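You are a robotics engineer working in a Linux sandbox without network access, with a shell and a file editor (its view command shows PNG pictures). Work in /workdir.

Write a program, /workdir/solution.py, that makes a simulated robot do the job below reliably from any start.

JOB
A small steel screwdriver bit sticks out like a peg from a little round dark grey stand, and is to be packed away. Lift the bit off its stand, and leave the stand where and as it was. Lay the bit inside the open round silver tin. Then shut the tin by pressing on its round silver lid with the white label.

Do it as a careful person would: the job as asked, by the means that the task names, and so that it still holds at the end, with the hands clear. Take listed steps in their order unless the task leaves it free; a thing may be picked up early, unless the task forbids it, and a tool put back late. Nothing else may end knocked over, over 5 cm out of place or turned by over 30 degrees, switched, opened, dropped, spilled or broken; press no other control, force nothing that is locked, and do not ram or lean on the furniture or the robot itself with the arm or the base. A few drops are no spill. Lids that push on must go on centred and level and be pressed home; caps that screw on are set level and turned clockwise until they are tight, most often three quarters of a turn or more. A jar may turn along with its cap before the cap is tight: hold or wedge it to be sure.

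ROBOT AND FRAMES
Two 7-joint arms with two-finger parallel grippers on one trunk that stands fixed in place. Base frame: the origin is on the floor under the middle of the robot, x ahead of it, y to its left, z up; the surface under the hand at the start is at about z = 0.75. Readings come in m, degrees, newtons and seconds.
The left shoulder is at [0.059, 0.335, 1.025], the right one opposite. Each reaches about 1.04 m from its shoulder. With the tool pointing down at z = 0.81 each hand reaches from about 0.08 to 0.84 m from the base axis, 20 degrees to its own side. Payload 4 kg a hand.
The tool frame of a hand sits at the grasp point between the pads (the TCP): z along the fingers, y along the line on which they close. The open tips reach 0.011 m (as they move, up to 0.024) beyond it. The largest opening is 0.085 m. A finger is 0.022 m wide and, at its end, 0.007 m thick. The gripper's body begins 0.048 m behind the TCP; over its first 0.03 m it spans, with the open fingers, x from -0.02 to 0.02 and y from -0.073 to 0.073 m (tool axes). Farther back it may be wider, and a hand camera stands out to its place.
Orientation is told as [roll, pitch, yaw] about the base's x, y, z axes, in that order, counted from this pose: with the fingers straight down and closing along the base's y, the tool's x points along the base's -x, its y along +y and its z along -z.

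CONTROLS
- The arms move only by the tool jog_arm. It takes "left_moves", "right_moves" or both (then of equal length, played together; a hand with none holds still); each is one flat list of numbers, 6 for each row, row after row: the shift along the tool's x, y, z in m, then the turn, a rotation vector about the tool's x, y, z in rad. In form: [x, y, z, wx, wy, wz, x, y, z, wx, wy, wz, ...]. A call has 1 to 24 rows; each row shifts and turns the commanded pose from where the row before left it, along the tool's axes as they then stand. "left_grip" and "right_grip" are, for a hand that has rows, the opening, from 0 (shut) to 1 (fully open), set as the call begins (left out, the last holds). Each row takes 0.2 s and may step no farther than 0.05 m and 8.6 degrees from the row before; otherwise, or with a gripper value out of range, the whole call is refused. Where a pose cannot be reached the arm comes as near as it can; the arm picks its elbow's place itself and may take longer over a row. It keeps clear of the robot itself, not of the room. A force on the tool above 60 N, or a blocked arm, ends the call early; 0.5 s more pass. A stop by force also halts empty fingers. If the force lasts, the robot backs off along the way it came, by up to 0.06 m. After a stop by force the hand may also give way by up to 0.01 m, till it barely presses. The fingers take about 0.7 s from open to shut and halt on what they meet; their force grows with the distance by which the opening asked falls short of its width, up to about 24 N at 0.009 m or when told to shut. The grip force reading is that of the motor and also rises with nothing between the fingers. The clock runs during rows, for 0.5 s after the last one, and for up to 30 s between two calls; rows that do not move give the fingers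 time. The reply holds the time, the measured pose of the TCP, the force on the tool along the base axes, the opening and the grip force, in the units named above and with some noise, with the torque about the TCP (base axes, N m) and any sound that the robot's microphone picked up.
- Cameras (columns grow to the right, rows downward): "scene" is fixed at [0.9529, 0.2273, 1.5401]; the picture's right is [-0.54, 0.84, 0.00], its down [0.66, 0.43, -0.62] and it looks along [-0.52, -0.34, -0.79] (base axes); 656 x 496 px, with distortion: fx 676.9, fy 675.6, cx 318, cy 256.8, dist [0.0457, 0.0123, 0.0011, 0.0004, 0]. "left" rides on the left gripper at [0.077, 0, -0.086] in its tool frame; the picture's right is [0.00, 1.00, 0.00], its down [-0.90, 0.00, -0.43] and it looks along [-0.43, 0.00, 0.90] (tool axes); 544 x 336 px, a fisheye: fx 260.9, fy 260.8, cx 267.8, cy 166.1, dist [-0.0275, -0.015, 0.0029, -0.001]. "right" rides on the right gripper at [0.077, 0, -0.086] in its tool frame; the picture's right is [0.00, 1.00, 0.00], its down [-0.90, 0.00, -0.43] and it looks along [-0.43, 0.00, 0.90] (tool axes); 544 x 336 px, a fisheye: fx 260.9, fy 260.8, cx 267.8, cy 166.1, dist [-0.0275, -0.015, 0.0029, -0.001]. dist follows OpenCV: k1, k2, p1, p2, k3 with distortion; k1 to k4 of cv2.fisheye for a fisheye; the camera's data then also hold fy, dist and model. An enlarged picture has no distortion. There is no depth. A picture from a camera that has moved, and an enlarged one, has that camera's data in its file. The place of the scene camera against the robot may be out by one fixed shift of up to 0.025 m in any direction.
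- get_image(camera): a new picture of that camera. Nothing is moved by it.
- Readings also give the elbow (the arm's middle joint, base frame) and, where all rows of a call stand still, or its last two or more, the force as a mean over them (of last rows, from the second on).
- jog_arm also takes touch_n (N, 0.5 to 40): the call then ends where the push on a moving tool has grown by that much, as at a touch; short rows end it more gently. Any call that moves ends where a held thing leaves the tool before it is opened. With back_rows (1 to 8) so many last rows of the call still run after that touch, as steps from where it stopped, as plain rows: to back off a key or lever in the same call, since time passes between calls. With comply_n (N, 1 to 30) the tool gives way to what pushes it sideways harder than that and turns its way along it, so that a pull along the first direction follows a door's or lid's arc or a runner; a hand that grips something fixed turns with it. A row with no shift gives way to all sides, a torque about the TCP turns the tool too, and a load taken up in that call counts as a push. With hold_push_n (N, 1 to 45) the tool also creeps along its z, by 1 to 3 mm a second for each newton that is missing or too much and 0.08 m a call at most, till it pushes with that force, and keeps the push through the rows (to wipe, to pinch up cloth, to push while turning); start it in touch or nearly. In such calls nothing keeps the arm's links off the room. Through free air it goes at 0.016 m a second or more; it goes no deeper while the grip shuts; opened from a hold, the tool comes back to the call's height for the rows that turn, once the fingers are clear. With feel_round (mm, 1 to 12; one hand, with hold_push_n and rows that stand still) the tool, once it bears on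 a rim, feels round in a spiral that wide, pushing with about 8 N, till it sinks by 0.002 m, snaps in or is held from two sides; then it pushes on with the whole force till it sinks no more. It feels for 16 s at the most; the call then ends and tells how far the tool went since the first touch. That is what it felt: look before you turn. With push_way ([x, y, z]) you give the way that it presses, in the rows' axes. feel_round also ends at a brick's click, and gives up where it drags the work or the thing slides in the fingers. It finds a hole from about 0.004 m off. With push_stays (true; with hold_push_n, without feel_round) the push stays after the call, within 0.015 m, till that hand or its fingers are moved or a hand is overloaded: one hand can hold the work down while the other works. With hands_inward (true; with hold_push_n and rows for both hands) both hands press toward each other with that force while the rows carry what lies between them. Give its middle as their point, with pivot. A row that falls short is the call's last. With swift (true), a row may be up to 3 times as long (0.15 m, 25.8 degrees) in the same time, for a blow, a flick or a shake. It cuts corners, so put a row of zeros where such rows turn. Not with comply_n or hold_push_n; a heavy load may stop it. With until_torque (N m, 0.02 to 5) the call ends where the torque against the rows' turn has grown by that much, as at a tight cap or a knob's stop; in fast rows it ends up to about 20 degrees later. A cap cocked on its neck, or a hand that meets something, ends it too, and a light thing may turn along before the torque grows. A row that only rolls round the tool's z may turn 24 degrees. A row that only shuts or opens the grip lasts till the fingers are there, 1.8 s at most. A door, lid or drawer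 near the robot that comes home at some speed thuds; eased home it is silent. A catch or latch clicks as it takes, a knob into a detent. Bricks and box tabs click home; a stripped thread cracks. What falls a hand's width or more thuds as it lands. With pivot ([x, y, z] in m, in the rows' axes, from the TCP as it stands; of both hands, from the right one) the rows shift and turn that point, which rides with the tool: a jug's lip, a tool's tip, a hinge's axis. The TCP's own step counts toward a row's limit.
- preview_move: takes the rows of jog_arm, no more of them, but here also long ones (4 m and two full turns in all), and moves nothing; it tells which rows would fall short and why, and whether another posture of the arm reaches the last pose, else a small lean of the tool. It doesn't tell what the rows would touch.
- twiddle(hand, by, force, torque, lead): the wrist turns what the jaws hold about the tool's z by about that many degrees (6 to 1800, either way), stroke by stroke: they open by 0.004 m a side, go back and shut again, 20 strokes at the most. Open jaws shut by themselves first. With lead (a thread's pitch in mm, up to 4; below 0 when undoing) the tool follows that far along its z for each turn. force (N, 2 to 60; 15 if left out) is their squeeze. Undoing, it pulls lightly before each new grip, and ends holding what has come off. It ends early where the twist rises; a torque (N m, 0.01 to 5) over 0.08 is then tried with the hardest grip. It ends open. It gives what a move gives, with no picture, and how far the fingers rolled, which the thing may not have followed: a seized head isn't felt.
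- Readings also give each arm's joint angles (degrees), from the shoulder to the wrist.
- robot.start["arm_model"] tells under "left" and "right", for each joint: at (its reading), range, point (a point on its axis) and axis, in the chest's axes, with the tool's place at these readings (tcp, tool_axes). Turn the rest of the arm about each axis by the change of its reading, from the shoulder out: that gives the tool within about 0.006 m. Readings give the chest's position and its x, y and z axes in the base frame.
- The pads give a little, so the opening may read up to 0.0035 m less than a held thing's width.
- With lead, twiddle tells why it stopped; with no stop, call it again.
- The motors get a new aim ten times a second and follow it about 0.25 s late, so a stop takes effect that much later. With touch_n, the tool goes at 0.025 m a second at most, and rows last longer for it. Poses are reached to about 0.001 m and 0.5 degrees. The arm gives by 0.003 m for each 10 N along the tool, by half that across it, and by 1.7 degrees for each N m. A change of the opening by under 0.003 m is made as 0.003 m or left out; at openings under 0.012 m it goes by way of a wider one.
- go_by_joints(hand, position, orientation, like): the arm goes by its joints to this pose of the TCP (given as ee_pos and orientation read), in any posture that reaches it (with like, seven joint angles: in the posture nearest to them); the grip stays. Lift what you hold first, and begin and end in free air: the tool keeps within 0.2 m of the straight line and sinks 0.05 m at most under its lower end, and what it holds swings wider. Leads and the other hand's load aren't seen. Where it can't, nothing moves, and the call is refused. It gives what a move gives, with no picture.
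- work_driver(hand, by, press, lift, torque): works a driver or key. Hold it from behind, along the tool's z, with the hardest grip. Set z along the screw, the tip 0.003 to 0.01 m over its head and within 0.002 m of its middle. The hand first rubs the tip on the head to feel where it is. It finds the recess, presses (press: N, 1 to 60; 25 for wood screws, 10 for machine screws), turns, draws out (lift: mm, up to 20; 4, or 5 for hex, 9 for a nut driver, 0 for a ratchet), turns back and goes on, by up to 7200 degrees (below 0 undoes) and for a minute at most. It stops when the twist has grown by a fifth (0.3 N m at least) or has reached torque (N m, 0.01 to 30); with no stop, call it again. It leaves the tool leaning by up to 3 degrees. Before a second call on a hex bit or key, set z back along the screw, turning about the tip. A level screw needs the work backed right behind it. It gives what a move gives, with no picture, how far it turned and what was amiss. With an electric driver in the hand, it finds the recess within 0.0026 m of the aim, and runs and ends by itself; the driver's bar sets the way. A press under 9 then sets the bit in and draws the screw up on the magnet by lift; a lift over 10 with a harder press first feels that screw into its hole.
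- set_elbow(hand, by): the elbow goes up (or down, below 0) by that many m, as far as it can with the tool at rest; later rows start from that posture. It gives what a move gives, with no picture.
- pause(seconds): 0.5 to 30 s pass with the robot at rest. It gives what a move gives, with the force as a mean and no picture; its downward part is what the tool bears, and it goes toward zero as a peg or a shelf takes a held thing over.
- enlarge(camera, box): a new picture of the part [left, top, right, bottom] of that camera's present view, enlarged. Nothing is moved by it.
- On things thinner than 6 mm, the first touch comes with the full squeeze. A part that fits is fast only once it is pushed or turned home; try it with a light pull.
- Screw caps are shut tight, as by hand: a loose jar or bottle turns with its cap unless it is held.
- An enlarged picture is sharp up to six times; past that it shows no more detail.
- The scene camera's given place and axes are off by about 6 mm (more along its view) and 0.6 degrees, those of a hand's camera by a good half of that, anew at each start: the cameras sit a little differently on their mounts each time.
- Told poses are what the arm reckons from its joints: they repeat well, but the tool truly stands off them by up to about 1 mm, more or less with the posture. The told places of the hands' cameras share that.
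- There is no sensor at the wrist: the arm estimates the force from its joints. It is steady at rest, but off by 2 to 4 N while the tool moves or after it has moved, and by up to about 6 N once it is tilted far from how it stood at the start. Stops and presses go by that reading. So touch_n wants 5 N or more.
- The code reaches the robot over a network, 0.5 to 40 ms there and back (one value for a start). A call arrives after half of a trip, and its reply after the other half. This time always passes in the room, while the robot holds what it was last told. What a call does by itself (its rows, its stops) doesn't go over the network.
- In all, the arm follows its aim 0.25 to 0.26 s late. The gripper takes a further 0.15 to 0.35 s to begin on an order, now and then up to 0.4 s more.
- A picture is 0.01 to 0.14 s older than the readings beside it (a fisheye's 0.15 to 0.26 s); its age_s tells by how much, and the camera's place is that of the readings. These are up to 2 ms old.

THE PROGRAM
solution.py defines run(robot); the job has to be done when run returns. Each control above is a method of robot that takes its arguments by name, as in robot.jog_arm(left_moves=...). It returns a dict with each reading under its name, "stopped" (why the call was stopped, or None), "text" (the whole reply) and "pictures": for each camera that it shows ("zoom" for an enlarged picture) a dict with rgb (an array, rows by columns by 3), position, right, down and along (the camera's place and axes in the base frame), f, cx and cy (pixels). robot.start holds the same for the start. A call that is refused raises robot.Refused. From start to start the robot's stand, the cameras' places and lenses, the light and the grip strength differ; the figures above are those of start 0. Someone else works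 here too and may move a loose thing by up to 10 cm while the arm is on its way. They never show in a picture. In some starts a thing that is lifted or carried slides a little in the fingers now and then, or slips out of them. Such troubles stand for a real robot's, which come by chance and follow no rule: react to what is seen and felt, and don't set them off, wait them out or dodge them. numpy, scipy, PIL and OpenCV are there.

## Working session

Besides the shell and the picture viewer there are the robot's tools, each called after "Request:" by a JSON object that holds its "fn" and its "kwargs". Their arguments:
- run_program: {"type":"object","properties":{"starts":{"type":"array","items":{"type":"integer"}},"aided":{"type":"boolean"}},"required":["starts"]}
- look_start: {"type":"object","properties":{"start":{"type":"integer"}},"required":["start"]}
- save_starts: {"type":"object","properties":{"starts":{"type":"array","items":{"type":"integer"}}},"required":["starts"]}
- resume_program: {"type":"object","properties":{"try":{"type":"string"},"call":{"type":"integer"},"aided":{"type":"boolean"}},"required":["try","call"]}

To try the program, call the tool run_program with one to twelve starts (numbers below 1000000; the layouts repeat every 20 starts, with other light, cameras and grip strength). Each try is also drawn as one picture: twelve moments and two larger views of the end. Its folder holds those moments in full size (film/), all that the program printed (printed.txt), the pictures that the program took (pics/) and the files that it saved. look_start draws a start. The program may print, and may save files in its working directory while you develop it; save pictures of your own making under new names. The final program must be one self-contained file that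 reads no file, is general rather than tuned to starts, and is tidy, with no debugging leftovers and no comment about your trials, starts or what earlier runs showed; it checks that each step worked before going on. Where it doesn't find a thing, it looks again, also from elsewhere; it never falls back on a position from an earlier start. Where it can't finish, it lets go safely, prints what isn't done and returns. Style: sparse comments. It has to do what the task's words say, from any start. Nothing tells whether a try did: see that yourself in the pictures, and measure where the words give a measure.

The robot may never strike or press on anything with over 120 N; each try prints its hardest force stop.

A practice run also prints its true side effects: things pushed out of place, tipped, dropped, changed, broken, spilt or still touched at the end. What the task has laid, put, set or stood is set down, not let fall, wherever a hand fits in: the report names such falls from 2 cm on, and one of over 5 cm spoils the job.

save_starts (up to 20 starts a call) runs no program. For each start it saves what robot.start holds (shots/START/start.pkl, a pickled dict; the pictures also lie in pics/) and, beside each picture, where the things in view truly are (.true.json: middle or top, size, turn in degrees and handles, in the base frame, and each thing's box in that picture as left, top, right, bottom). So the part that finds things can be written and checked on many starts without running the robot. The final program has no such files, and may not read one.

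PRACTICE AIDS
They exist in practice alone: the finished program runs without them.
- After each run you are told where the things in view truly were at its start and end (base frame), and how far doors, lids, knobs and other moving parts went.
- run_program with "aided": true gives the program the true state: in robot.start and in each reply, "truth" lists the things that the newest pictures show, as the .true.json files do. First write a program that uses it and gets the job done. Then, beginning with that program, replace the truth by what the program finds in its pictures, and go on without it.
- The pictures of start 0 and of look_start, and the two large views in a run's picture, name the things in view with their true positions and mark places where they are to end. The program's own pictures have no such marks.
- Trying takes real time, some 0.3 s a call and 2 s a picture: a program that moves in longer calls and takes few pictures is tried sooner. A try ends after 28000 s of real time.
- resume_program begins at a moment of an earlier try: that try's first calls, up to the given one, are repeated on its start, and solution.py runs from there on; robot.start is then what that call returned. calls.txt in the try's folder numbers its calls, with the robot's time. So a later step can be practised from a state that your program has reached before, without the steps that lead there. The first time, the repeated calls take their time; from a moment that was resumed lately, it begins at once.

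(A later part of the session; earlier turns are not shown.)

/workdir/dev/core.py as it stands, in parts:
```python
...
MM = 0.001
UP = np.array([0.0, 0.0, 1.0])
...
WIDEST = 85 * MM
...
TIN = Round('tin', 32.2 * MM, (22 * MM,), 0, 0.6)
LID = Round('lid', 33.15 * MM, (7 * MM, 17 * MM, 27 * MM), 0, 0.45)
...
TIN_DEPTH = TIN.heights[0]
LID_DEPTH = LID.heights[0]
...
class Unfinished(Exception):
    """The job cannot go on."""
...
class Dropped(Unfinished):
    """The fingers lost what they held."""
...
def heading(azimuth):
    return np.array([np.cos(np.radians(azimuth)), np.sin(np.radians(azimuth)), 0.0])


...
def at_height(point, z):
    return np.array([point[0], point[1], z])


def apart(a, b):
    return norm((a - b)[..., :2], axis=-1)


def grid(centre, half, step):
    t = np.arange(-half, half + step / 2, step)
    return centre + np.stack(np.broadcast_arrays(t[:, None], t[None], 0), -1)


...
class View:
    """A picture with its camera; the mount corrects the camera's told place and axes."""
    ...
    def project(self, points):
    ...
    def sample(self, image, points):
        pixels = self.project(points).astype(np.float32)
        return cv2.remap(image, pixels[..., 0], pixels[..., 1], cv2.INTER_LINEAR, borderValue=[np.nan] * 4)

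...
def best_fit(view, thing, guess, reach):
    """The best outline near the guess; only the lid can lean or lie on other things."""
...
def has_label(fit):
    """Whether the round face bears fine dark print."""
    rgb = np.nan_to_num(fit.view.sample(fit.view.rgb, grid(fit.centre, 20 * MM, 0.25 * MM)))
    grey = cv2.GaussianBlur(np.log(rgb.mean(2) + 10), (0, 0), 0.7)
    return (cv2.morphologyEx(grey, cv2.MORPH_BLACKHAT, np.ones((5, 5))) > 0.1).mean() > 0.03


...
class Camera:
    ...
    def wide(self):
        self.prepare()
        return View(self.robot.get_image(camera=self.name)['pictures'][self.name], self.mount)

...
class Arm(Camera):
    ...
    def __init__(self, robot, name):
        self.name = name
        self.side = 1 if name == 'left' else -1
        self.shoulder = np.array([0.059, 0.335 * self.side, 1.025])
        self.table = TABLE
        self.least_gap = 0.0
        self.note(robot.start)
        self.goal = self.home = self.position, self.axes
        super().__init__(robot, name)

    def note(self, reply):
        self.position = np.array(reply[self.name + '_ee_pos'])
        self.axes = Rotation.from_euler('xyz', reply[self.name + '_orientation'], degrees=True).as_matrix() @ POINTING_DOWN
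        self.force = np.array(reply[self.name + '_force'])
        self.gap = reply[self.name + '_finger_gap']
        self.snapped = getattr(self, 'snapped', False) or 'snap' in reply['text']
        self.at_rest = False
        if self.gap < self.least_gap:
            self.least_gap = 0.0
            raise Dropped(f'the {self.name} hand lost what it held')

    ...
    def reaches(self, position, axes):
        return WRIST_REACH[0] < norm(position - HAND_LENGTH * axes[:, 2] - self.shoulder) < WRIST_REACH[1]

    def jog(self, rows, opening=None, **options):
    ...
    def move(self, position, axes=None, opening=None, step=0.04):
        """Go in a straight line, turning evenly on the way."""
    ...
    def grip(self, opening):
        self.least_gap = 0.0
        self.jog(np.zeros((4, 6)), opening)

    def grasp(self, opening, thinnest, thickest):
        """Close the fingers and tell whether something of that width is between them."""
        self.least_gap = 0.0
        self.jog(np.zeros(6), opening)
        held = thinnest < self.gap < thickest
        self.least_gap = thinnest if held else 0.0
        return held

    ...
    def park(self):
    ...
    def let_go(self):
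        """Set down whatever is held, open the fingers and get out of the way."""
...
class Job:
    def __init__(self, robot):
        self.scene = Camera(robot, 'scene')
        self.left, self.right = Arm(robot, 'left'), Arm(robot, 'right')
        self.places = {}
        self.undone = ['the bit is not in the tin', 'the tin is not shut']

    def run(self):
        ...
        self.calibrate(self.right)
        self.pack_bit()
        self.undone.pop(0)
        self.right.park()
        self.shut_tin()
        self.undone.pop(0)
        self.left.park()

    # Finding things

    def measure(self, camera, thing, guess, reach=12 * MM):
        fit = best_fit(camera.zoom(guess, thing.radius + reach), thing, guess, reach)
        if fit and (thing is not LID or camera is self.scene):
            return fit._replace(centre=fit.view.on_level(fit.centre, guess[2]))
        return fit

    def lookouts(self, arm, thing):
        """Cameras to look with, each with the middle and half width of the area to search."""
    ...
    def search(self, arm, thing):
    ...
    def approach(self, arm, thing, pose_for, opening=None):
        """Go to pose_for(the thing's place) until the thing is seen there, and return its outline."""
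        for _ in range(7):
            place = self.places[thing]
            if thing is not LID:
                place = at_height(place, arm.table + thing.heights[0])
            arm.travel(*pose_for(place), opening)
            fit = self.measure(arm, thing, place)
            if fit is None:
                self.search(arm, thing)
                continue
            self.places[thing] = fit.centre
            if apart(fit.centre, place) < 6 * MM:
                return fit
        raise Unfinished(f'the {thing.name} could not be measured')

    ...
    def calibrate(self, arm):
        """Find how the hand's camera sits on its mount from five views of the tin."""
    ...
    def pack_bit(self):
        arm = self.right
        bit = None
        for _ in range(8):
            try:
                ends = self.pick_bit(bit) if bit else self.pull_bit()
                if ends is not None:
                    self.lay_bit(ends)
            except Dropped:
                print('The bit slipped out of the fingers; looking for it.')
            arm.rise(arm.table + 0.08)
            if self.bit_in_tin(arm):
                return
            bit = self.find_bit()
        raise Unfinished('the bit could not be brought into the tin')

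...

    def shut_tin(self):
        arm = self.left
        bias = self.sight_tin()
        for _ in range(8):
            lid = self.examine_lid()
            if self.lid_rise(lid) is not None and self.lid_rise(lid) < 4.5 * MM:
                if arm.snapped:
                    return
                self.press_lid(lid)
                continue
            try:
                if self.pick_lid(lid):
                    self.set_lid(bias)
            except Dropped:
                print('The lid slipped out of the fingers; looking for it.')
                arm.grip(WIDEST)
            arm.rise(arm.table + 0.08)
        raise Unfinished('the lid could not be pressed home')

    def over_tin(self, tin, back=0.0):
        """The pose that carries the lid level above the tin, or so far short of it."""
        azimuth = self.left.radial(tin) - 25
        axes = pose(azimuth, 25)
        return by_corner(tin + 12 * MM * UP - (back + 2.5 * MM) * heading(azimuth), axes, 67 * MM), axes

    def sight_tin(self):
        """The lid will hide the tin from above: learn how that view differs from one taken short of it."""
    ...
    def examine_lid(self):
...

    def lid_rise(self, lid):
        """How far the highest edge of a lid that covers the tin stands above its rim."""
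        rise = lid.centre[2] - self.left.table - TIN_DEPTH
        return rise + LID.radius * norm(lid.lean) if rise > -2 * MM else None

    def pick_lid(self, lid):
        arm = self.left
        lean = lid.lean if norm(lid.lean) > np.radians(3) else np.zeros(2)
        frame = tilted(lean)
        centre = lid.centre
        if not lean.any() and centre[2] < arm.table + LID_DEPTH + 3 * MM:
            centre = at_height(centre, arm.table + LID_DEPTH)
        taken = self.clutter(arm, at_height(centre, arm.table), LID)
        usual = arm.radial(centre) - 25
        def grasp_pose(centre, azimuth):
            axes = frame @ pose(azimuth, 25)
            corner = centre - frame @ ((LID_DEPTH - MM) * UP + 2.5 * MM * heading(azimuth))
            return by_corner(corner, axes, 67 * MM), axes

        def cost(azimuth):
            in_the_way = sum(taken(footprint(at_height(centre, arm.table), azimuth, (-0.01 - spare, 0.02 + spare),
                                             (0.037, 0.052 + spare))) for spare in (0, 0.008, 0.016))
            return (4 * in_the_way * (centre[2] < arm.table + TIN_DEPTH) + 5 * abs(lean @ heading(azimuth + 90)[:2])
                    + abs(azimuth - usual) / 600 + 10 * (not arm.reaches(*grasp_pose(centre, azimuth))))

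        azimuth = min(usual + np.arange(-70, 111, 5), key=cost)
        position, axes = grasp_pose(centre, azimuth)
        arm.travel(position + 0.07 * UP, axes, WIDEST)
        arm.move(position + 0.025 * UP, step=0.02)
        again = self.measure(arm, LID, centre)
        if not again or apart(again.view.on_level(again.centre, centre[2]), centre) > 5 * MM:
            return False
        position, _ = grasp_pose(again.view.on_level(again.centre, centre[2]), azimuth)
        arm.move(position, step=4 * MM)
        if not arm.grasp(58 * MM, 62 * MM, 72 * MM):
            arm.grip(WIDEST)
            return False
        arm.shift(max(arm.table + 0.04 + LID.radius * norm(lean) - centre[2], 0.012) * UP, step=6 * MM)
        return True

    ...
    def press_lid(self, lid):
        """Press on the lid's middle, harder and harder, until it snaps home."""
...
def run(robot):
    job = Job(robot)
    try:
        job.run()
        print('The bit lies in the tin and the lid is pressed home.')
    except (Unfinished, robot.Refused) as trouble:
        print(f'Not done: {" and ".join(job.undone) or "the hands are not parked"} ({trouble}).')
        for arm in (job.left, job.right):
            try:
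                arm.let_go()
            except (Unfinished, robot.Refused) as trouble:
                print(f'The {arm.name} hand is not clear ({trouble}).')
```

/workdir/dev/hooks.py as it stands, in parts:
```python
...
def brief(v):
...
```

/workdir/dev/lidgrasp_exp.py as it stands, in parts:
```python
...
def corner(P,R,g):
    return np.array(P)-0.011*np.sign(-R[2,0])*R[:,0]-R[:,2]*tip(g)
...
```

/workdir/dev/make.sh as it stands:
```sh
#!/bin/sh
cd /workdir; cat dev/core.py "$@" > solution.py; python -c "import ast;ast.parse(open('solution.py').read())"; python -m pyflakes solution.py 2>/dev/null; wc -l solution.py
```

```bash
cd /workdir && cat > dev/t_label.py <<'E'
import pickle,glob,sys,os
sys.path.insert(0,'dev')
from core import *
res={'lid':[],'tin':[],'tinbit':[]}
for r in sorted(glob.glob('runs/01[6-9]_*')):
    for e in pickle.load(open(r+'/log.pkl','rb')):
        p=e['zoom']
        if p.get('model')=='fisheye' or abs(p['rgb'].shape[0]-p['rgb'].shape[1])>30: continue
        v=View(p,np.zeros(6));T=e['truth']
        if 'tin lid' not in T or 'spares tin' not in T: continue
        L=np.array(T['tin lid']['centre'])+[0,0,.004];N=np.array(T['spares tin']['centre'])+[0,0,.011]
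        c=np.array(p['rgb'].shape[:2])/2
        dl,dn=norm(v.project(L)-c),norm(v.project(N)-c)
        if apart(L,N)<0.03: dn=1e9
        if min(dl,dn)>c[0]*0.5: continue
        kind='lid' if dl<dn else 'tin'
        f=best_fit(v,LID if kind=='lid' else TIN,L if kind=='lid' else N,20*MM if e['h']=='scene' else 12*MM)
        if not f: continue
        if kind=='tin' and 'cross bit' in T and apart(np.array(T['cross bit']['centre']),N)<0.03: kind='tinbit'
        res[kind].append((np.nan_to_num(v.sample(v.rgb,grid(f.centre,24*MM,0.25*MM))),r[5:],e['tag'],e['h']))
pickle.dump(res,open('/tmp/faces.pkl','wb'))
rng=np.random.default_rng(0);rows=[]
for k,pick in (('lid',lambda x:x[3]=='scene'),('lid',lambda x:x[3]!='scene'),('tinbit',lambda x:True)):
    v=[x for x in res[k] if pick(x)];print(k,len(v));ims=[];ms=[]
    for i in rng.permutation(len(v))[:8]:
        rgb=v[i][0];grey=cv2.GaussianBlur(np.log(rgb.mean(2)+10),(0,0),0.7)
        m=cv2.morphologyEx(grey,cv2.MORPH_BLACKHAT,np.ones((5,5)))>0.1
        ims.append(rgb[...,::-1].astype(np.uint8));ms.append(np.dstack([m*255]*3).astype(np.uint8))
    rows+=[np.hstack(ims),np.hstack(ms)]
cv2.imwrite('/tmp/m.png',np.vstack(rows))
E
python dev/t_label.py
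```

```text
lid 0Traceback (most recent call last):
  File "/workdir/dev/t_label.py", line 29, in <module>
    rows+=[np.hstack(ims),np.hstack(ms)]
           ~~~~~~~~~^^^^^
    return _nx.concatenate(arrs, 1, dtype=dtype, casting=casting)
           ~~~~~~~~~~~~~~~^^^^^^^^^^^^^^^^^^^^^^^^^^^^^^^^^^^^^^^
ValueError: need at least one array to concatenate
```

View /tmp/m.png

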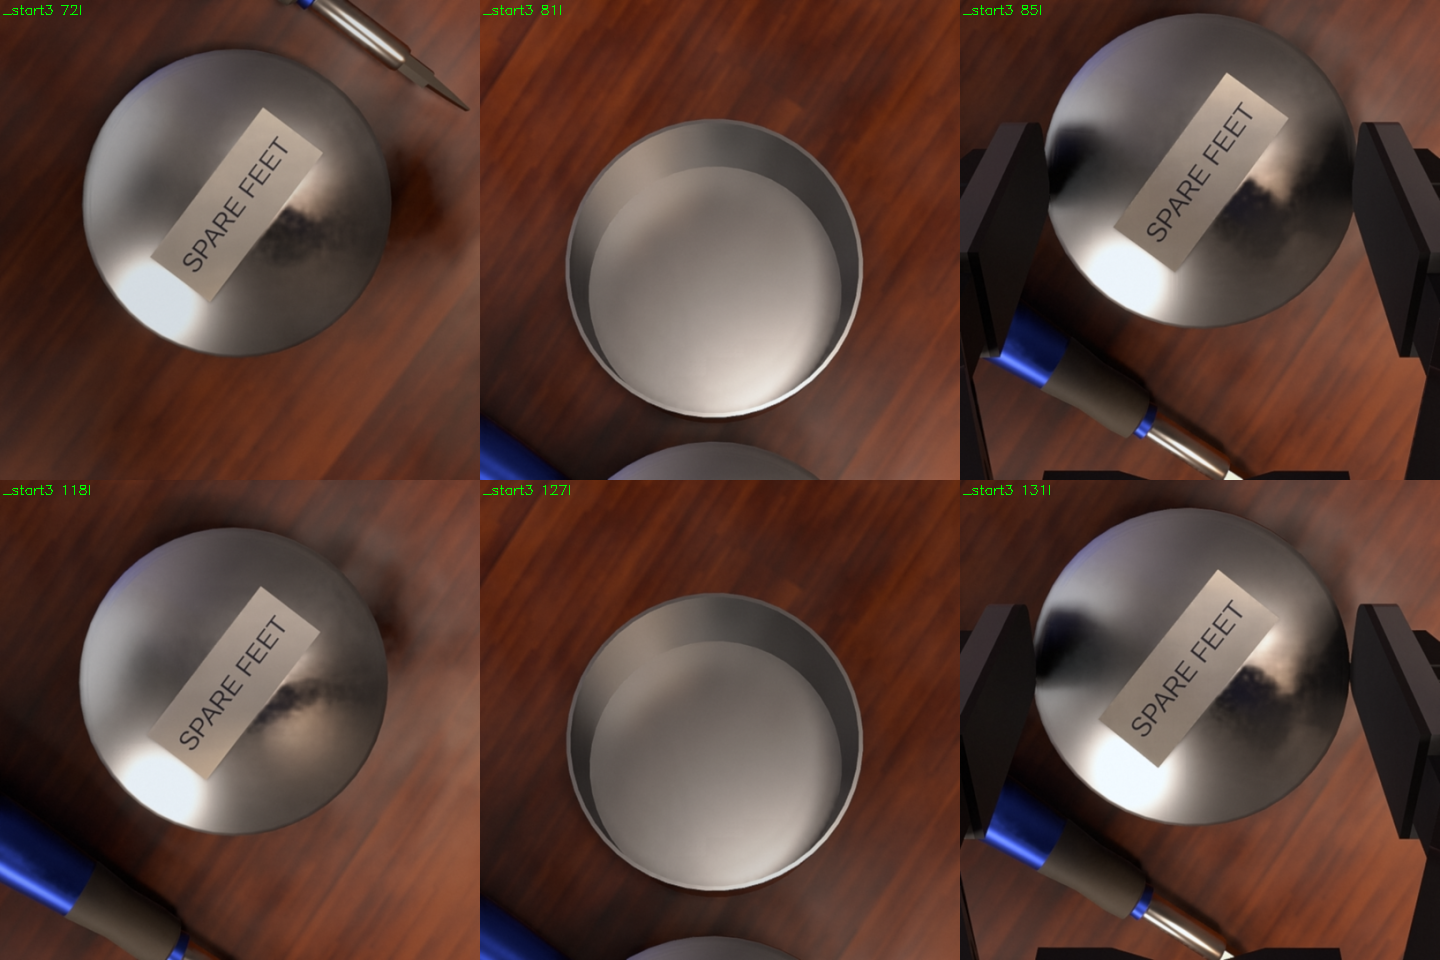

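```bash
cd /workdir && python - <<'E'
import pickle
L=pickle.load(open('runs/017_start22/log.pkl','rb'))
for e in L[:12]: print(e['tag'],e['h'],e['zoom']['rgb'].shape,e['zoom'].get('model'),[k for k in e['truth'] if 'tin' in k])
E
cat dev/t_id.py | head -40; ls shots | head -50 | tr '\n' ' '
```

```text
1 scene (496, 656, 3) radial ['spares tin', 'tin lid']
3 left (336, 544, 3) fisheye ['spares tin', 'tin lid']
5 right (336, 544, 3) fisheye ['spares tin', 'tin lid']
10 scene (496, 656, 3) radial ['spares tin', 'tin lid']
11 scene (502, 656, 3) None ['spares tin', 'tin lid']
12 scene (496, 656, 3) radial ['spares tin', 'tin lid']
13 scene (502, 656, 3) None ['spares tin', 'tin lid']
14 scene (502, 656, 3) None ['spares tin', 'tin lid']
15 scene (496, 656, 3) radial ['spares tin', 'tin lid']
16 scene (502, 656, 3) None ['spares tin', 'tin lid']
20 left (544, 544, 3) None ['spares tin', 'tin lid', 'mounting screw']
24 left (544, 544, 3) None ['spares tin', 'tin lid', 'mounting screw']
import sys;sys.path.insert(0,'dev')
from vis import *
import pickle,glob,time
np.set_printoptions(precision=2,suppress=True,linewidth=220,floatmode='fixed',sign=' ')
M=pickle.load(open('/tmp/mounts.pkl','rb'))
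rows={};bits={}
for run in sorted(glob.glob('runs/010_*')+glob.glob('runs/009_*')):
    for e in pickle.load(open(run+'/log.pkl','rb')):
        tag=e['tag']
        if tag[:3] in('cal','lay','lai') or tag=='put0':th,name=TIN,'spares tin'
        elif tag[:3] in('lid','put','shu'):th,name=LID,'tin lid'
        else:continue
        t=e['truth'][name];T=np.r_[t['centre'][:2],t['centre'][2]+{'tin':0.011,'lid':0.003}[th.name]]
        v=View(e['zoom'],M[run,e['h']]);f=fit_round(v,th,T)
        rows.setdefault(tag,[]).append([rim_gleam(v,th,f.centre),print_share(v,f.centre)*100])
        if tag in('put0','cal1','cal4','cal0') and e['h']=='left':
            b=find_bit([v],f.centre-21*MM*UP,28*MM,29.5*MM)[0]
            bits.setdefault(tag,[]).append(b[0])
for k,v in rows.items():print(k,np.min(v,0),np.max(v,0))
for k,v in bits.items():print(k,np.array(v))
for run in('011_start24','012_start25','013_start30'):
    E={e['tag']:e for e in pickle.load(open('runs/%s/log.pkl'%run,'rb'))}
    m=M['runs/010_'+run[4:],'right'];t=E['top']['truth']['cross bit'];P=np.r_[t['centre'][:2],0.75]
    for tags in(('top','t45','s'),('wide',),('wide90',)):
        t0=time.time();a,b=find_bit([View(E[k]['zoom'],m) for k in tags],P+[0.004,0.003,0],12*MM)
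        print(run,tags,'lying %.2f'%a[0],(a[1]-P)/MM,np.degrees(np.arctan2(a[2][1],a[2][0])).round(),t['yaw'],'up %.2f'%b[0],(b[1]-P)/MM,'%.1f'%(time.time()-t0))
0 1 10 11 12 13 14 15 16 17 18 19 2 3 4 5 6 7 8 9 
```

```bash
cd /workdir && sed -i "s/if p.get('model')=='fisheye' or abs(p\['rgb'\].shape\[0\]-p\['rgb'\].shape\[1\])>30: continue/if p.get('model'): continue/; s/c=np.array(p\['rgb'\].shape\[:2\])\/2/c=np.array(p['rgb'].shape[1::-1])\/2/" dev/t_label.py && rm /tmp/m.png && python dev/t_label.py
```

```text
lid 21
lid 202
tinbit 35
```

View /tmp/m.png

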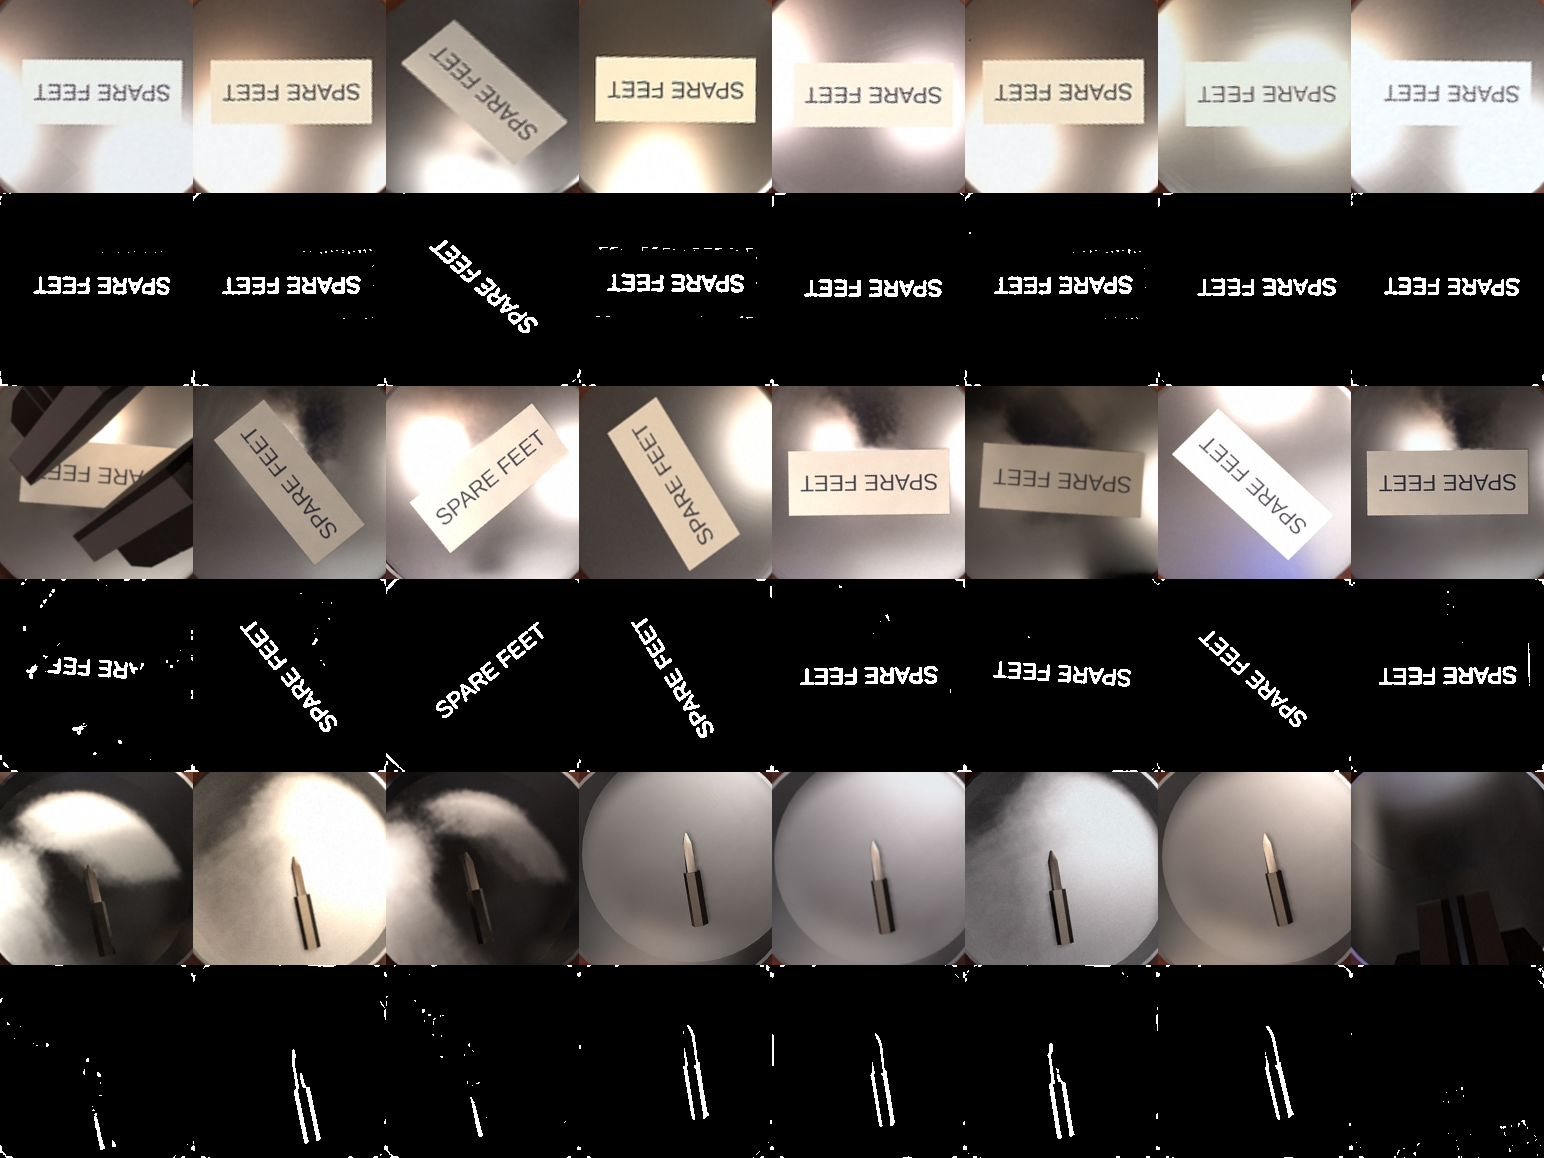

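```bash
cd /workdir && python - <<'E'
import pickle,sys
sys.path.insert(0,'dev')
from core import *
res=pickle.load(open('/tmp/faces.pkl','rb'))
g=grid(np.zeros(3),24*MM,0.25*MM)
def stat(rgb):
    grey=cv2.GaussianBlur(np.log(rgb.mean(2)+10),(0,0),0.7)
    ink=cv2.morphologyEx(grey,cv2.MORPH_BLACKHAT,np.ones((5,5)))>0.1
    ink=cv2.morphologyEx(ink.astype(np.float32),cv2.MORPH_OPEN,np.ones((2,2)))*(norm(g,axis=2)<23*MM)
    slopes=np.reshape(np.gradient(ndimage.gaussian_filter(ink,1)),(2,-1))
    return np.linalg.eigvalsh(slopes@slopes.T)[0], norm(np.median(g[ink>0],0))*1e3 if ink.any() else 99
for k,v in res.items():
  for sc in (0,1):
    w=[x for x in v if (x[3]=='scene')==sc]
    if not w: continue
    a=np.array([stat(x[0]) for x in w]);print(k,sc,len(w),'cross',np.percentile(a[:,0],[0,2,10,50,90,98,100]).round(1),'off',np.percentile(a[:,1],[0,10,50,90,98,100]).round(1))
E
```

```text
lid 0 202 cross [48.5 54.2 56.1 58.1 62.3 65.2 71.8] off [0.  1.5 2.  2.5 3.4 5.3]
lid 1 21 cross [54.3 54.6 55.  56.5 58.8 61.  61.3] off [0.9 1.3 2.8 3.3 4.3 5. ]
tin 0 187 cross [0.  0.  0.  0.  0.3 1.8 2.2] off [10.1 20.9 99.  99.  99.  99. ]
tin 1 24 cross [0. 0. 0. 0. 0. 0. 0.] off [99. 99. 99. 99. 99. 99.]
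tinbit 0 35 cross [ 0.3  0.7  3.4  5.   6.8 10.9 12.6] off [ 4.4  5.6 11.3 17.5 19.3 21.4]
```

```bash
cd /workdir && cp dev/core.py dev/core_v1.py && python - <<'E'
s=open('dev/core.py').read()
def rep(a,b,n=1):
    global s
    assert s.count(a)==n,(s.count(a),a)
    s=s.replace(a,b)
rep('''    """Whether the round face bears fine dark print."""
    rgb = np.nan_to_num(fit.view.sample(fit.view.rgb, grid(fit.centre, 20 * MM, 0.25 * MM)))
    grey = cv2.GaussianBlur(np.log(rgb.mean(2) + 10), (0, 0), 0.7)
    return (cv2.morphologyEx(grey, cv2.MORPH_BLACKHAT, np.ones((5, 5))) > 0.1).mean() > 0.03
''','''    """Whether the middle of the round face bears print: fine dark strokes that run in all directions."""
    points = grid(fit.centre, 24 * MM, 0.25 * MM)
    rgb = np.nan_to_num(fit.view.sample(fit.view.rgb, points))
    grey = cv2.GaussianBlur(np.log(rgb.mean(2) + 10), (0, 0), 0.7)
    ink = ndimage.binary_opening(cv2.morphologyEx(grey, cv2.MORPH_BLACKHAT, np.ones((5, 5))) > 0.1, np.ones((2, 2)))
    ink &= apart(points, fit.centre) < 23 * MM
    slopes = np.reshape(np.gradient(ndimage.gaussian_filter(ink * 1.0, 1)), (2, -1))
    return np.linalg.eigvalsh(slopes @ slopes.T)[0] > 27 and apart(np.median(points[ink], 0), fit.centre) < 7 * MM
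''')
rep('''            if fit is None:
                self.search(arm, thing)
''','''            if fit is None or thing is LID and not has_label(fit):
                self.search(arm, thing)
''')
rep('''        self.least_gap = 0.0
        self.note(robot.start)
''','''        self.least_gap = 0.0
        self.snapped = False
        self.note(robot.start)
''')
rep("self.snapped = getattr(self, 'snapped', False) or 'snap' in reply['text']","self.snapped |= 'snap' in reply['text']")
a=s.index('    def shut_tin(self):');b=s.index('    def over_tin(self')
s=s[:a]+'''    def shut_tin(self):
        arm = self.left
        bias = self.sight_tin()
        for _ in range(14):
            lid = self.examine_lid()
            try:
                if not self.sits_on_tin(lid):
                    if self.pick_lid(lid):
                        self.set_lid(bias)
                elif not arm.snapped:
                    self.press_lid(lid)
                else:
                    return
            except Dropped:
                print('The lid slipped out of the fingers; looking for it.')
                self.places[LID] = at_height(arm.position + 0.02 * arm.axes[:, 2], arm.table + LID.heights[1])
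                arm.grip(WIDEST)
            except Blocked as trouble:
                self.start_afresh(trouble)
            arm.rise(arm.table + 0.08)
        raise Unfinished('the lid could not be pressed home')

'''+s[b:]
a=s.index('    def lid_rise(self, lid):');b=s.index('    def pick_lid(self')
s=s[:a]+'''    def sits_on_tin(self, lid):
        """Whether the lid has dropped over the rim all round, so that it can be pressed."""
        rise = lid.centre[2] - self.left.table - TIN_DEPTH
        return rise > -2 * MM and rise + LID.radius * norm(lid.lean) < 4.5 * MM

'''+s[b:]
rep('''            corner = centre - frame @ ((LID_DEPTH - MM) * UP + 2.5 * MM * heading(azimuth))
''','''            corner = centre - frame @ (7.5 * MM * UP + 2.5 * MM * heading(azimuth))
            corner[2] = max(corner[2], arm.table + MM)
''')
rep('''                    + abs(azimuth - usual) / 600 + 10 * (not arm.reaches(*grasp_pose(centre, azimuth))))
''','''                    + abs(azimuth - usual) / 600 + 10 * (not arm.reaches(*grasp_pose(centre, azimuth)))
                    + 0.15 * sum(abs(azimuth - poor) < 8 for poor in self.poor_grips))
''')
rep('''        if not arm.grasp(58 * MM, 62 * MM, 72 * MM):
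            arm.grip(WIDEST)
            return False
''','''        before = arm.position[2]
        held = arm.grasp(58 * MM, 62 * MM, 72 * MM)
        # Fingers that ride up the lid's side as they close have only a weak hold.
        if not held or arm.gap < 65 * MM or arm.position[2] - before > 1.8 * MM:
            self.poor_grips.append(azimuth)
            arm.grip(WIDEST)
            return False
        self.poor_grips.clear()
''')
rep('''        self.places = {}
''','''        self.places = {}
        self.poor_grips = []
''')
rep('''    # Finding things
''','''    def start_afresh(self, trouble):
        print(f'Letting go and trying again: {trouble}.')
        for arm in (self.right, self.left):
            arm.let_go()

    # Finding things
''')
rep('''                print('The bit slipped out of the fingers; looking for it.')
''','''                print('The bit slipped out of the fingers; looking for it.')
            except Blocked as trouble:
                self.start_afresh(trouble)
''')
rep("        for arm in (job.left, job.right):\n","        for arm in (job.right, job.left):\n")
open('dev/core.py','w').write(s)
h=open('dev/hooks.py').read().replace('lid_rise','sits_on_tin');open('dev/hooks.py','w').write(h)
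E
cat > dev/t_drop.py <<'E'

# ---- lid drop harness: the fingers open part way along the carry
_set=Job.set_lid
def set_lid(self,bias):
    arm=self.left
    if FAULT['drops']:
        back,side=FAULT['drops'].pop(0)
        p,axes=self.over_tin(self.places[TIN],back)
        arm.move(p+side*axes[:,1],axes,step=0.02)
        arm.jog(np.zeros((4,6)),75*MM);arm.least_gap=0;arm.wide()
        t=TRUTH['tin lid'];print('  dropped at',back,side,'->',t['centre'],t['tilt'],'tin',TRUTH['spares tin']['centre'],TRUTH['spares tin']['tilt'])
        raise Dropped('test')
    return _set(self,bias)
Job.set_lid=set_lid
_pick=Job.pick_lid
def pick_lid(self,lid):
    t=dict(TRUTH['tin lid']);r=_pick(self,lid);print('  pick',brief(lid),'true',t['centre'],t['tilt'],r,self.left.gap);return r
Job.pick_lid=pick_lid
def job_run(self):
    for arm in (self.left,self.right): arm.grip(WIDEST); arm.park()
    self.search(self.left,TIN);self.search(self.left,LID);self.calibrate(self.left)
    rng=np.random.default_rng(int(abs(self.left.home[0][0])*1e4))
    FAULT['drops']=[(round(b,3),round(rng.uniform(-.004,.004),3)) for b in rng.permutation([rng.uniform(0.005,0.03),rng.uniform(0.03,0.06),rng.uniform(0.06,0.09)])]
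    self.shut_tin();self.left.park()
Job.run=job_run
E
dev/make.sh dev/hooks.py dev/t_drop.py
```

```text
1044 solution.py
```

Request:
{"fn": "run_program", "kwargs": {"starts": [0,1,2,3], "aided": true}}

```text
start 0: the program ran to its end; ended at 212 s after 249 calls; force stops 0; side effects: none; picture: runs/021_start0/film.png
truly, at the start (base frame, m): bit stand middle [0.775, -0.15, 0.758], turned -90.0 degrees; cross bit middle [0.775, -0.15, 0.771], turned -90.0 degrees; spares tin middle [0.58, 0.02, 0.761], turned -90.0 degrees; tin lid middle [0.54, 0.13, 0.754], turned -90.0 degrees; flat bit middle [0.525, 0.084, 0.755], turned 83.0 degrees; lens cap middle [0.733, 0.267, 0.822], turned -78.0 degrees; precision screwdriver middle [0.59, 0.084, 0.757], turned 83.0 degrees; focus ring middle [0.742, 0.269, 0.822], turned to 20.0 degrees (shut 0.0, open 120.0); tilt foot middle [0.776, 0.344, 0.857], turned -78.0 degrees; video lead plug middle [0.72, -0.321, 0.755], turned 0.0 degrees; cross-head screwdriver middle [0.404, -0.5, 0.761], turned -90.0 degrees; projector middle [0.867, 0.38, 0.81], turned -78.0 degrees
truly, at the end (base frame, m): bit stand middle [0.775, -0.15, 0.758], turned -90.0 degrees; cross bit middle [0.775, -0.15, 0.771], turned -90.0 degrees; spares tin middle [0.582, 0.019, 0.761], turned -88.0 degrees; cross-head screwdriver middle [0.404, -0.5, 0.761], turned -90.0 degrees; lens cap middle [0.733, 0.267, 0.822], turned -78.0 degrees; focus ring middle [0.742, 0.269, 0.822], turned to 20.0 degrees (shut 0.0, open 120.0); flat bit middle [0.526, 0.083, 0.755], turned 84.0 degrees; video lead plug middle [0.72, -0.321, 0.755], turned 0.0 degrees; precision screwdriver middle [0.59, 0.084, 0.757], turned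 84.0 degrees; tin lid middle [0.582, 0.019, 0.77], turned -114.0 degrees; video lead middle [0.806, -0.445, 0.753]
truly, parts that move: focus ring turns from 0 (shut) to 120 (open) degrees: 20 at the start, 20 to 20 on the way, 20 at the end; outer pliers handle turns from 0 (shut) to 172 (open) degrees: -0 at the start, -0 to -0 on the way, -0 at the end; inner pliers handle turns from 0 (shut) to 172 (open) degrees: -0 at the start, -0 to -0 on the way, -0 at the end; pliers jaw turns from 0 (shut) to 25 (open) degrees: 0 at the start, 0 to 0 on the way, 0 at the end
  pick Fit([0.5399 0.1309 0.7581] lean [-0.8  1.1] share 0.92) true [0.54, 0.13, 0.754] 0 True 0.0679
  dropped at 0.024 -0.004 -> [0.569, 0.046, 0.771] 18 tin [0.58, 0.02, 0.761] 0
The lid slipped out of the fingers; looking for it.
  pick Fit([0.5682 0.0463 0.7756] lean [-7.7 14.9] share 0.74) true [0.569, 0.046, 0.771] 18 True 0.0679
  dropped at 0.07 0.003 -> [0.535, 0.077, 0.76] 10 tin [0.58, 0.019, 0.761] 0
The lid slipped out of the fingers; looking for it.
  pick Fit([0.5344 0.0777 0.7638] lean [-9.9  0.3] share 0.93) true [0.535, 0.077, 0.76] 10 True 0.0679
  dropped at 0.046 -0.003 -> [0.556, 0.062, 0.77] 14 tin [0.58, 0.019, 0.761] 0
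The lid slipped out of the fingers; looking for it.
  pick Fit([0.5559 0.0618 0.7751] lean [-7.5 10.5] share 0.72) true [0.556, 0.062, 0.77] 14 True 0.0671
The bit lies in the tin and the lid is pressed home.

start 1: the program ran to its end; ended at 211 s after 267 calls; force stops 0; side effects: none; picture: runs/021_start1/film.png
truly, at the start (base frame, m): bit stand middle [0.875, -0.15, 0.758], turned -90.0 degrees; cross bit middle [0.875, -0.15, 0.771], turned -90.0 degrees; spares tin middle [0.68, 0.02, 0.761], turned -90.0 degrees; tin lid middle [0.64, 0.13, 0.754], turned -90.0 degrees; lens cap middle [0.833, 0.267, 0.822], turned -78.0 degrees; precision screwdriver middle [0.69, 0.084, 0.757], turned 83.0 degrees; focus ring middle [0.842, 0.269, 0.822], turned to 20.0 degrees (shut 0.0, open 120.0); tilt foot middle [0.876, 0.344, 0.857], turned -77.0 degrees
truly, at the end (base frame, m): bit stand middle [0.875, -0.15, 0.758], turned -90.0 degrees; cross bit middle [0.875, -0.15, 0.771], turned -90.0 degrees; spares tin middle [0.68, 0.019, 0.761], turned -89.0 degrees; cross-head screwdriver middle [0.504, -0.5, 0.761], turned -90.0 degrees; flat bit middle [0.625, 0.085, 0.755], turned 82.0 degrees; lens cap middle [0.833, 0.267, 0.822], turned -78.0 degrees; precision screwdriver middle [0.69, 0.084, 0.757], turned 82.0 degrees; focus ring middle [0.842, 0.269, 0.822], turned to 20.0 degrees (shut 0.0, open 120.0); video lead plug middle [0.82, -0.32, 0.755], turned 0.0 degrees; tilt foot middle [0.876, 0.344, 0.857], turned -77.0 degrees; tin lid middle [0.68, 0.019, 0.77], turned -91.0 degrees
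truly, parts that move: focus ring turns from 0 (shut) to 120 (open) degrees: 20 at the start, 20 to 20 on the way, 20 at the end; outer pliers handle turns from 0 (shut) to 172 (open) degrees: -0 at the start, -0 to -0 on the way, -0 at the end; inner pliers handle turns from 0 (shut) to 172 (open) degrees: -0 at the start, -0 to -0 on the way, -0 at the end; pliers jaw turns from 0 (shut) to 25 (open) degrees: 0 at the start, 0 to 0 on the way, 0 at the end
  pick Fit([0.6392 0.1298 0.7564] lean [-0.9  0.4] share 0.95) true [0.64, 0.13, 0.754] 0 True 0.0687
  dropped at 0.044 0.003 -> [0.647, 0.047, 0.767] 23 tin [0.68, 0.02, 0.761] 0
The lid slipped out of the fingers; looking for it.
  pick Fit([0.6449 0.0479 0.7697] lean [-18.8  15.3] share 0.67) true [0.647, 0.047, 0.767] 23 True 0.0687
  dropped at 0.062 -0.001 -> [0.643, 0.072, 0.767] 17 tin [0.68, 0.02, 0.761] 0
The lid slipped out of the fingers; looking for it.
  pick Fit([0.6413 0.072  0.7697] lean [-7.4 15.7] share 0.90) true [0.643, 0.072, 0.767] 17 True 0.0677
  dropped at 0.019 -0.002 -> [0.659, 0.047, 0.768] 24 tin [0.68, 0.02, 0.761] 0
The lid slipped out of the fingers; looking for it.
  pick Fit([0.6569 0.0474 0.7704] lean [-16.2  19. ] share 0.76) true [0.659, 0.047, 0.768] 24 True 0.0687
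The bit lies in the tin and the lid is pressed home.

start 2: the program ran to its end; ended at 128 s after 166 calls; force stops 0; side effects: none; picture: runs/021_start2/film.png
truly, at the start (base frame, m): bit stand middle [0.825, -0.1, 0.758], turned -90.0 degrees; spares tin middle [0.63, 0.07, 0.761], turned -90.0 degrees; tin lid middle [0.59, 0.18, 0.754], turned -90.0 degrees; precision screwdriver middle [0.64, 0.134, 0.757], turned 83.0 degrees; cross-head screwdriver middle [0.454, -0.45, 0.761], turned -90.0 degrees; lens cap middle [0.783, 0.317, 0.822], turned -78.0 degrees; video lead plug middle [0.77, -0.271, 0.755], turned 0.0 degrees; focus ring middle [0.792, 0.319, 0.822], turned to 20.0 degrees (shut 0.0, open 120.0); tilt foot middle [0.826, 0.394, 0.857], turned -78.0 degrees; rubber foot middle [0.88, 0.305, 0.868], turned -78.0 degrees
truly, at the end (base frame, m): bit stand middle [0.825, -0.1, 0.758], turned -90.0 degrees; cross bit middle [0.825, -0.1, 0.771], turned -90.0 degrees; spares tin middle [0.63, 0.07, 0.761], turned -90.0 degrees; cross-head screwdriver middle [0.454, -0.45, 0.761], turned -90.0 degrees; flat bit middle [0.575, 0.134, 0.755], turned 83.0 degrees; tin lid middle [0.601, 0.095, 0.768], turned -77.0 degrees; precision screwdriver middle [0.64, 0.134, 0.757], turned 83.0 degrees; lens cap middle [0.783, 0.317, 0.822], turned -78.0 degrees; focus ring middle [0.792, 0.319, 0.822], turned to 20.0 degrees (shut 0.0, open 120.0); tilt foot middle [0.826, 0.394, 0.857], turned -78.0 degrees; video lead plug middle [0.77, -0.271, 0.755], turned 0.0 degrees
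truly, parts that move: focus ring turns from 0 (shut) to 120 (open) degrees: 20 at the start, 20 to 20 on the way, 20 at the end; outer pliers handle turns from 0 (shut) to 172 (open) degrees: -0 at the start, -0 to -0 on the way, -0 at the end; inner pliers handle turns from 0 (shut) to 172 (open) degrees: -0 at the start, -0 to -0 on the way, -0 at the end; pliers jaw turns from 0 (shut) to 25 (open) degrees: 0 at the start, 0 to 0 on the way, 0 at the end
  pick Fit([0.589  0.1808 0.7572] lean [-0.5  0.2] share 0.95) true [0.59, 0.18, 0.754] 0 True 0.068
  dropped at 0.018 0.0 -> [0.601, 0.095, 0.768] 24 tin [0.63, 0.07, 0.761] 0
The lid slipped out of the fingers; looking for it.
Not done: the bit is not in the tin and the tin is not shut (the lid was not found).

start 3: the program ran to its end; ended at 246 s after 289 calls; force stops 0; side effects: none; picture: runs/021_start3/film.png
truly, at the start (base frame, m): bit stand middle [0.775, -0.15, 0.758], turned -90.0 degrees; spares tin middle [0.58, 0.02, 0.761], turned -90.0 degrees; tin lid middle [0.54, 0.13, 0.754], turned -90.0 degrees; lens cap middle [0.733, 0.267, 0.822], turned -78.0 degrees; focus ring middle [0.742, 0.269, 0.822], turned to 20.0 degrees (shut 0.0, open 120.0); precision screwdriver middle [0.59, 0.084, 0.757], turned 83.0 degrees; tilt foot middle [0.776, 0.344, 0.857], turned -78.0 degrees; video lead plug middle [0.72, -0.321, 0.755], turned 0.0 degrees; rubber foot middle [0.83, 0.255, 0.868], turned -78.0 degrees; cross-head screwdriver middle [0.404, -0.5, 0.761], turned -90.0 degrees
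truly, at the end (base frame, m): bit stand middle [0.775, -0.15, 0.758], turned -90.0 degrees; cross bit middle [0.775, -0.15, 0.771], turned -90.0 degrees; spares tin middle [0.58, 0.017, 0.761], turned -91.0 degrees; cross-head screwdriver middle [0.404, -0.5, 0.761], turned -90.0 degrees; lens cap middle [0.733, 0.267, 0.822], turned -78.0 degrees; focus ring middle [0.742, 0.269, 0.822], turned to 20.0 degrees (shut 0.0, open 120.0); tilt foot middle [0.776, 0.344, 0.857], turned -78.0 degrees; flat bit middle [0.525, 0.084, 0.755], turned 83.0 degrees; video lead plug middle [0.72, -0.321, 0.755], turned 0.0 degrees; precision screwdriver middle [0.59, 0.084, 0.757], turned 83.0 degrees; tin lid middle [0.58, 0.017, 0.77], turned -83.0 degrees; rubber foot middle [0.83, 0.255, 0.868], turned -78.0 degrees; video lead middle [0.806, -0.445, 0.753]
truly, parts that move: focus ring turns from 0 (shut) to 120 (open) degrees: 20 at the start, 20 to 20 on the way, 20 at the end; outer pliers handle turns from 0 (shut) to 172 (open) degrees: -0 at the start, -0 to -0 on the way, -0 at the end; inner pliers handle turns from 0 (shut) to 172 (open) degrees: -0 at the start, -0 to -0 on the way, -0 at the end; pliers jaw turns from 0 (shut) to 25 (open) degrees: 0 at the start, 0 to 0 on the way, 0 at the end
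  pick Fit([0.5382 0.13   0.7576] lean [-0.6  0.8] share 0.94) true [0.54, 0.13, 0.754] 0 False 0.0852
  pick Fit([0.5377 0.1292 0.7572] lean [-0.3  0.6] share 0.95) true [0.54, 0.129, 0.754] 0 True 0.0672
  dropped at 0.037 -0.001 -> [0.553, 0.044, 0.768] 25 tin [0.58, 0.02, 0.761] 0
The lid slipped out of the fingers; looking for it.
  pick Fit([0.5505 0.0452 0.7705] lean [-19.2  15.8] share 0.69) true [0.553, 0.044, 0.768] 25 True 0.068
  dropped at 0.076 -0.002 -> [0.539, 0.083, 0.76] 11 tin [0.58, 0.02, 0.761] 0
The lid slipped out of the fingers; looking for it.
  pick Fit([0.5364 0.0832 0.7638] lean [-10.5  -1.2] share 0.99) true [0.539, 0.083, 0.76] 11 True 0.068
  dropped at 0.009 -0.0 -> [0.57, 0.032, 0.773] 13 tin [0.58, 0.02, 0.761] 0
The lid slipped out of the fingers; looking for it.
  pick Fit([0.5667 0.0328 0.776 ] lean [-11.4  11.2] share 0.75) true [0.57, 0.032, 0.773] 13 False 0.0852
  pick Fit([0.5689 0.0314 0.7762] lean [-9.4 10.6] share 0.74) true [0.572, 0.031, 0.773] 13 True 0.0676
The bit lies in the tin and the lid is pressed home.
```

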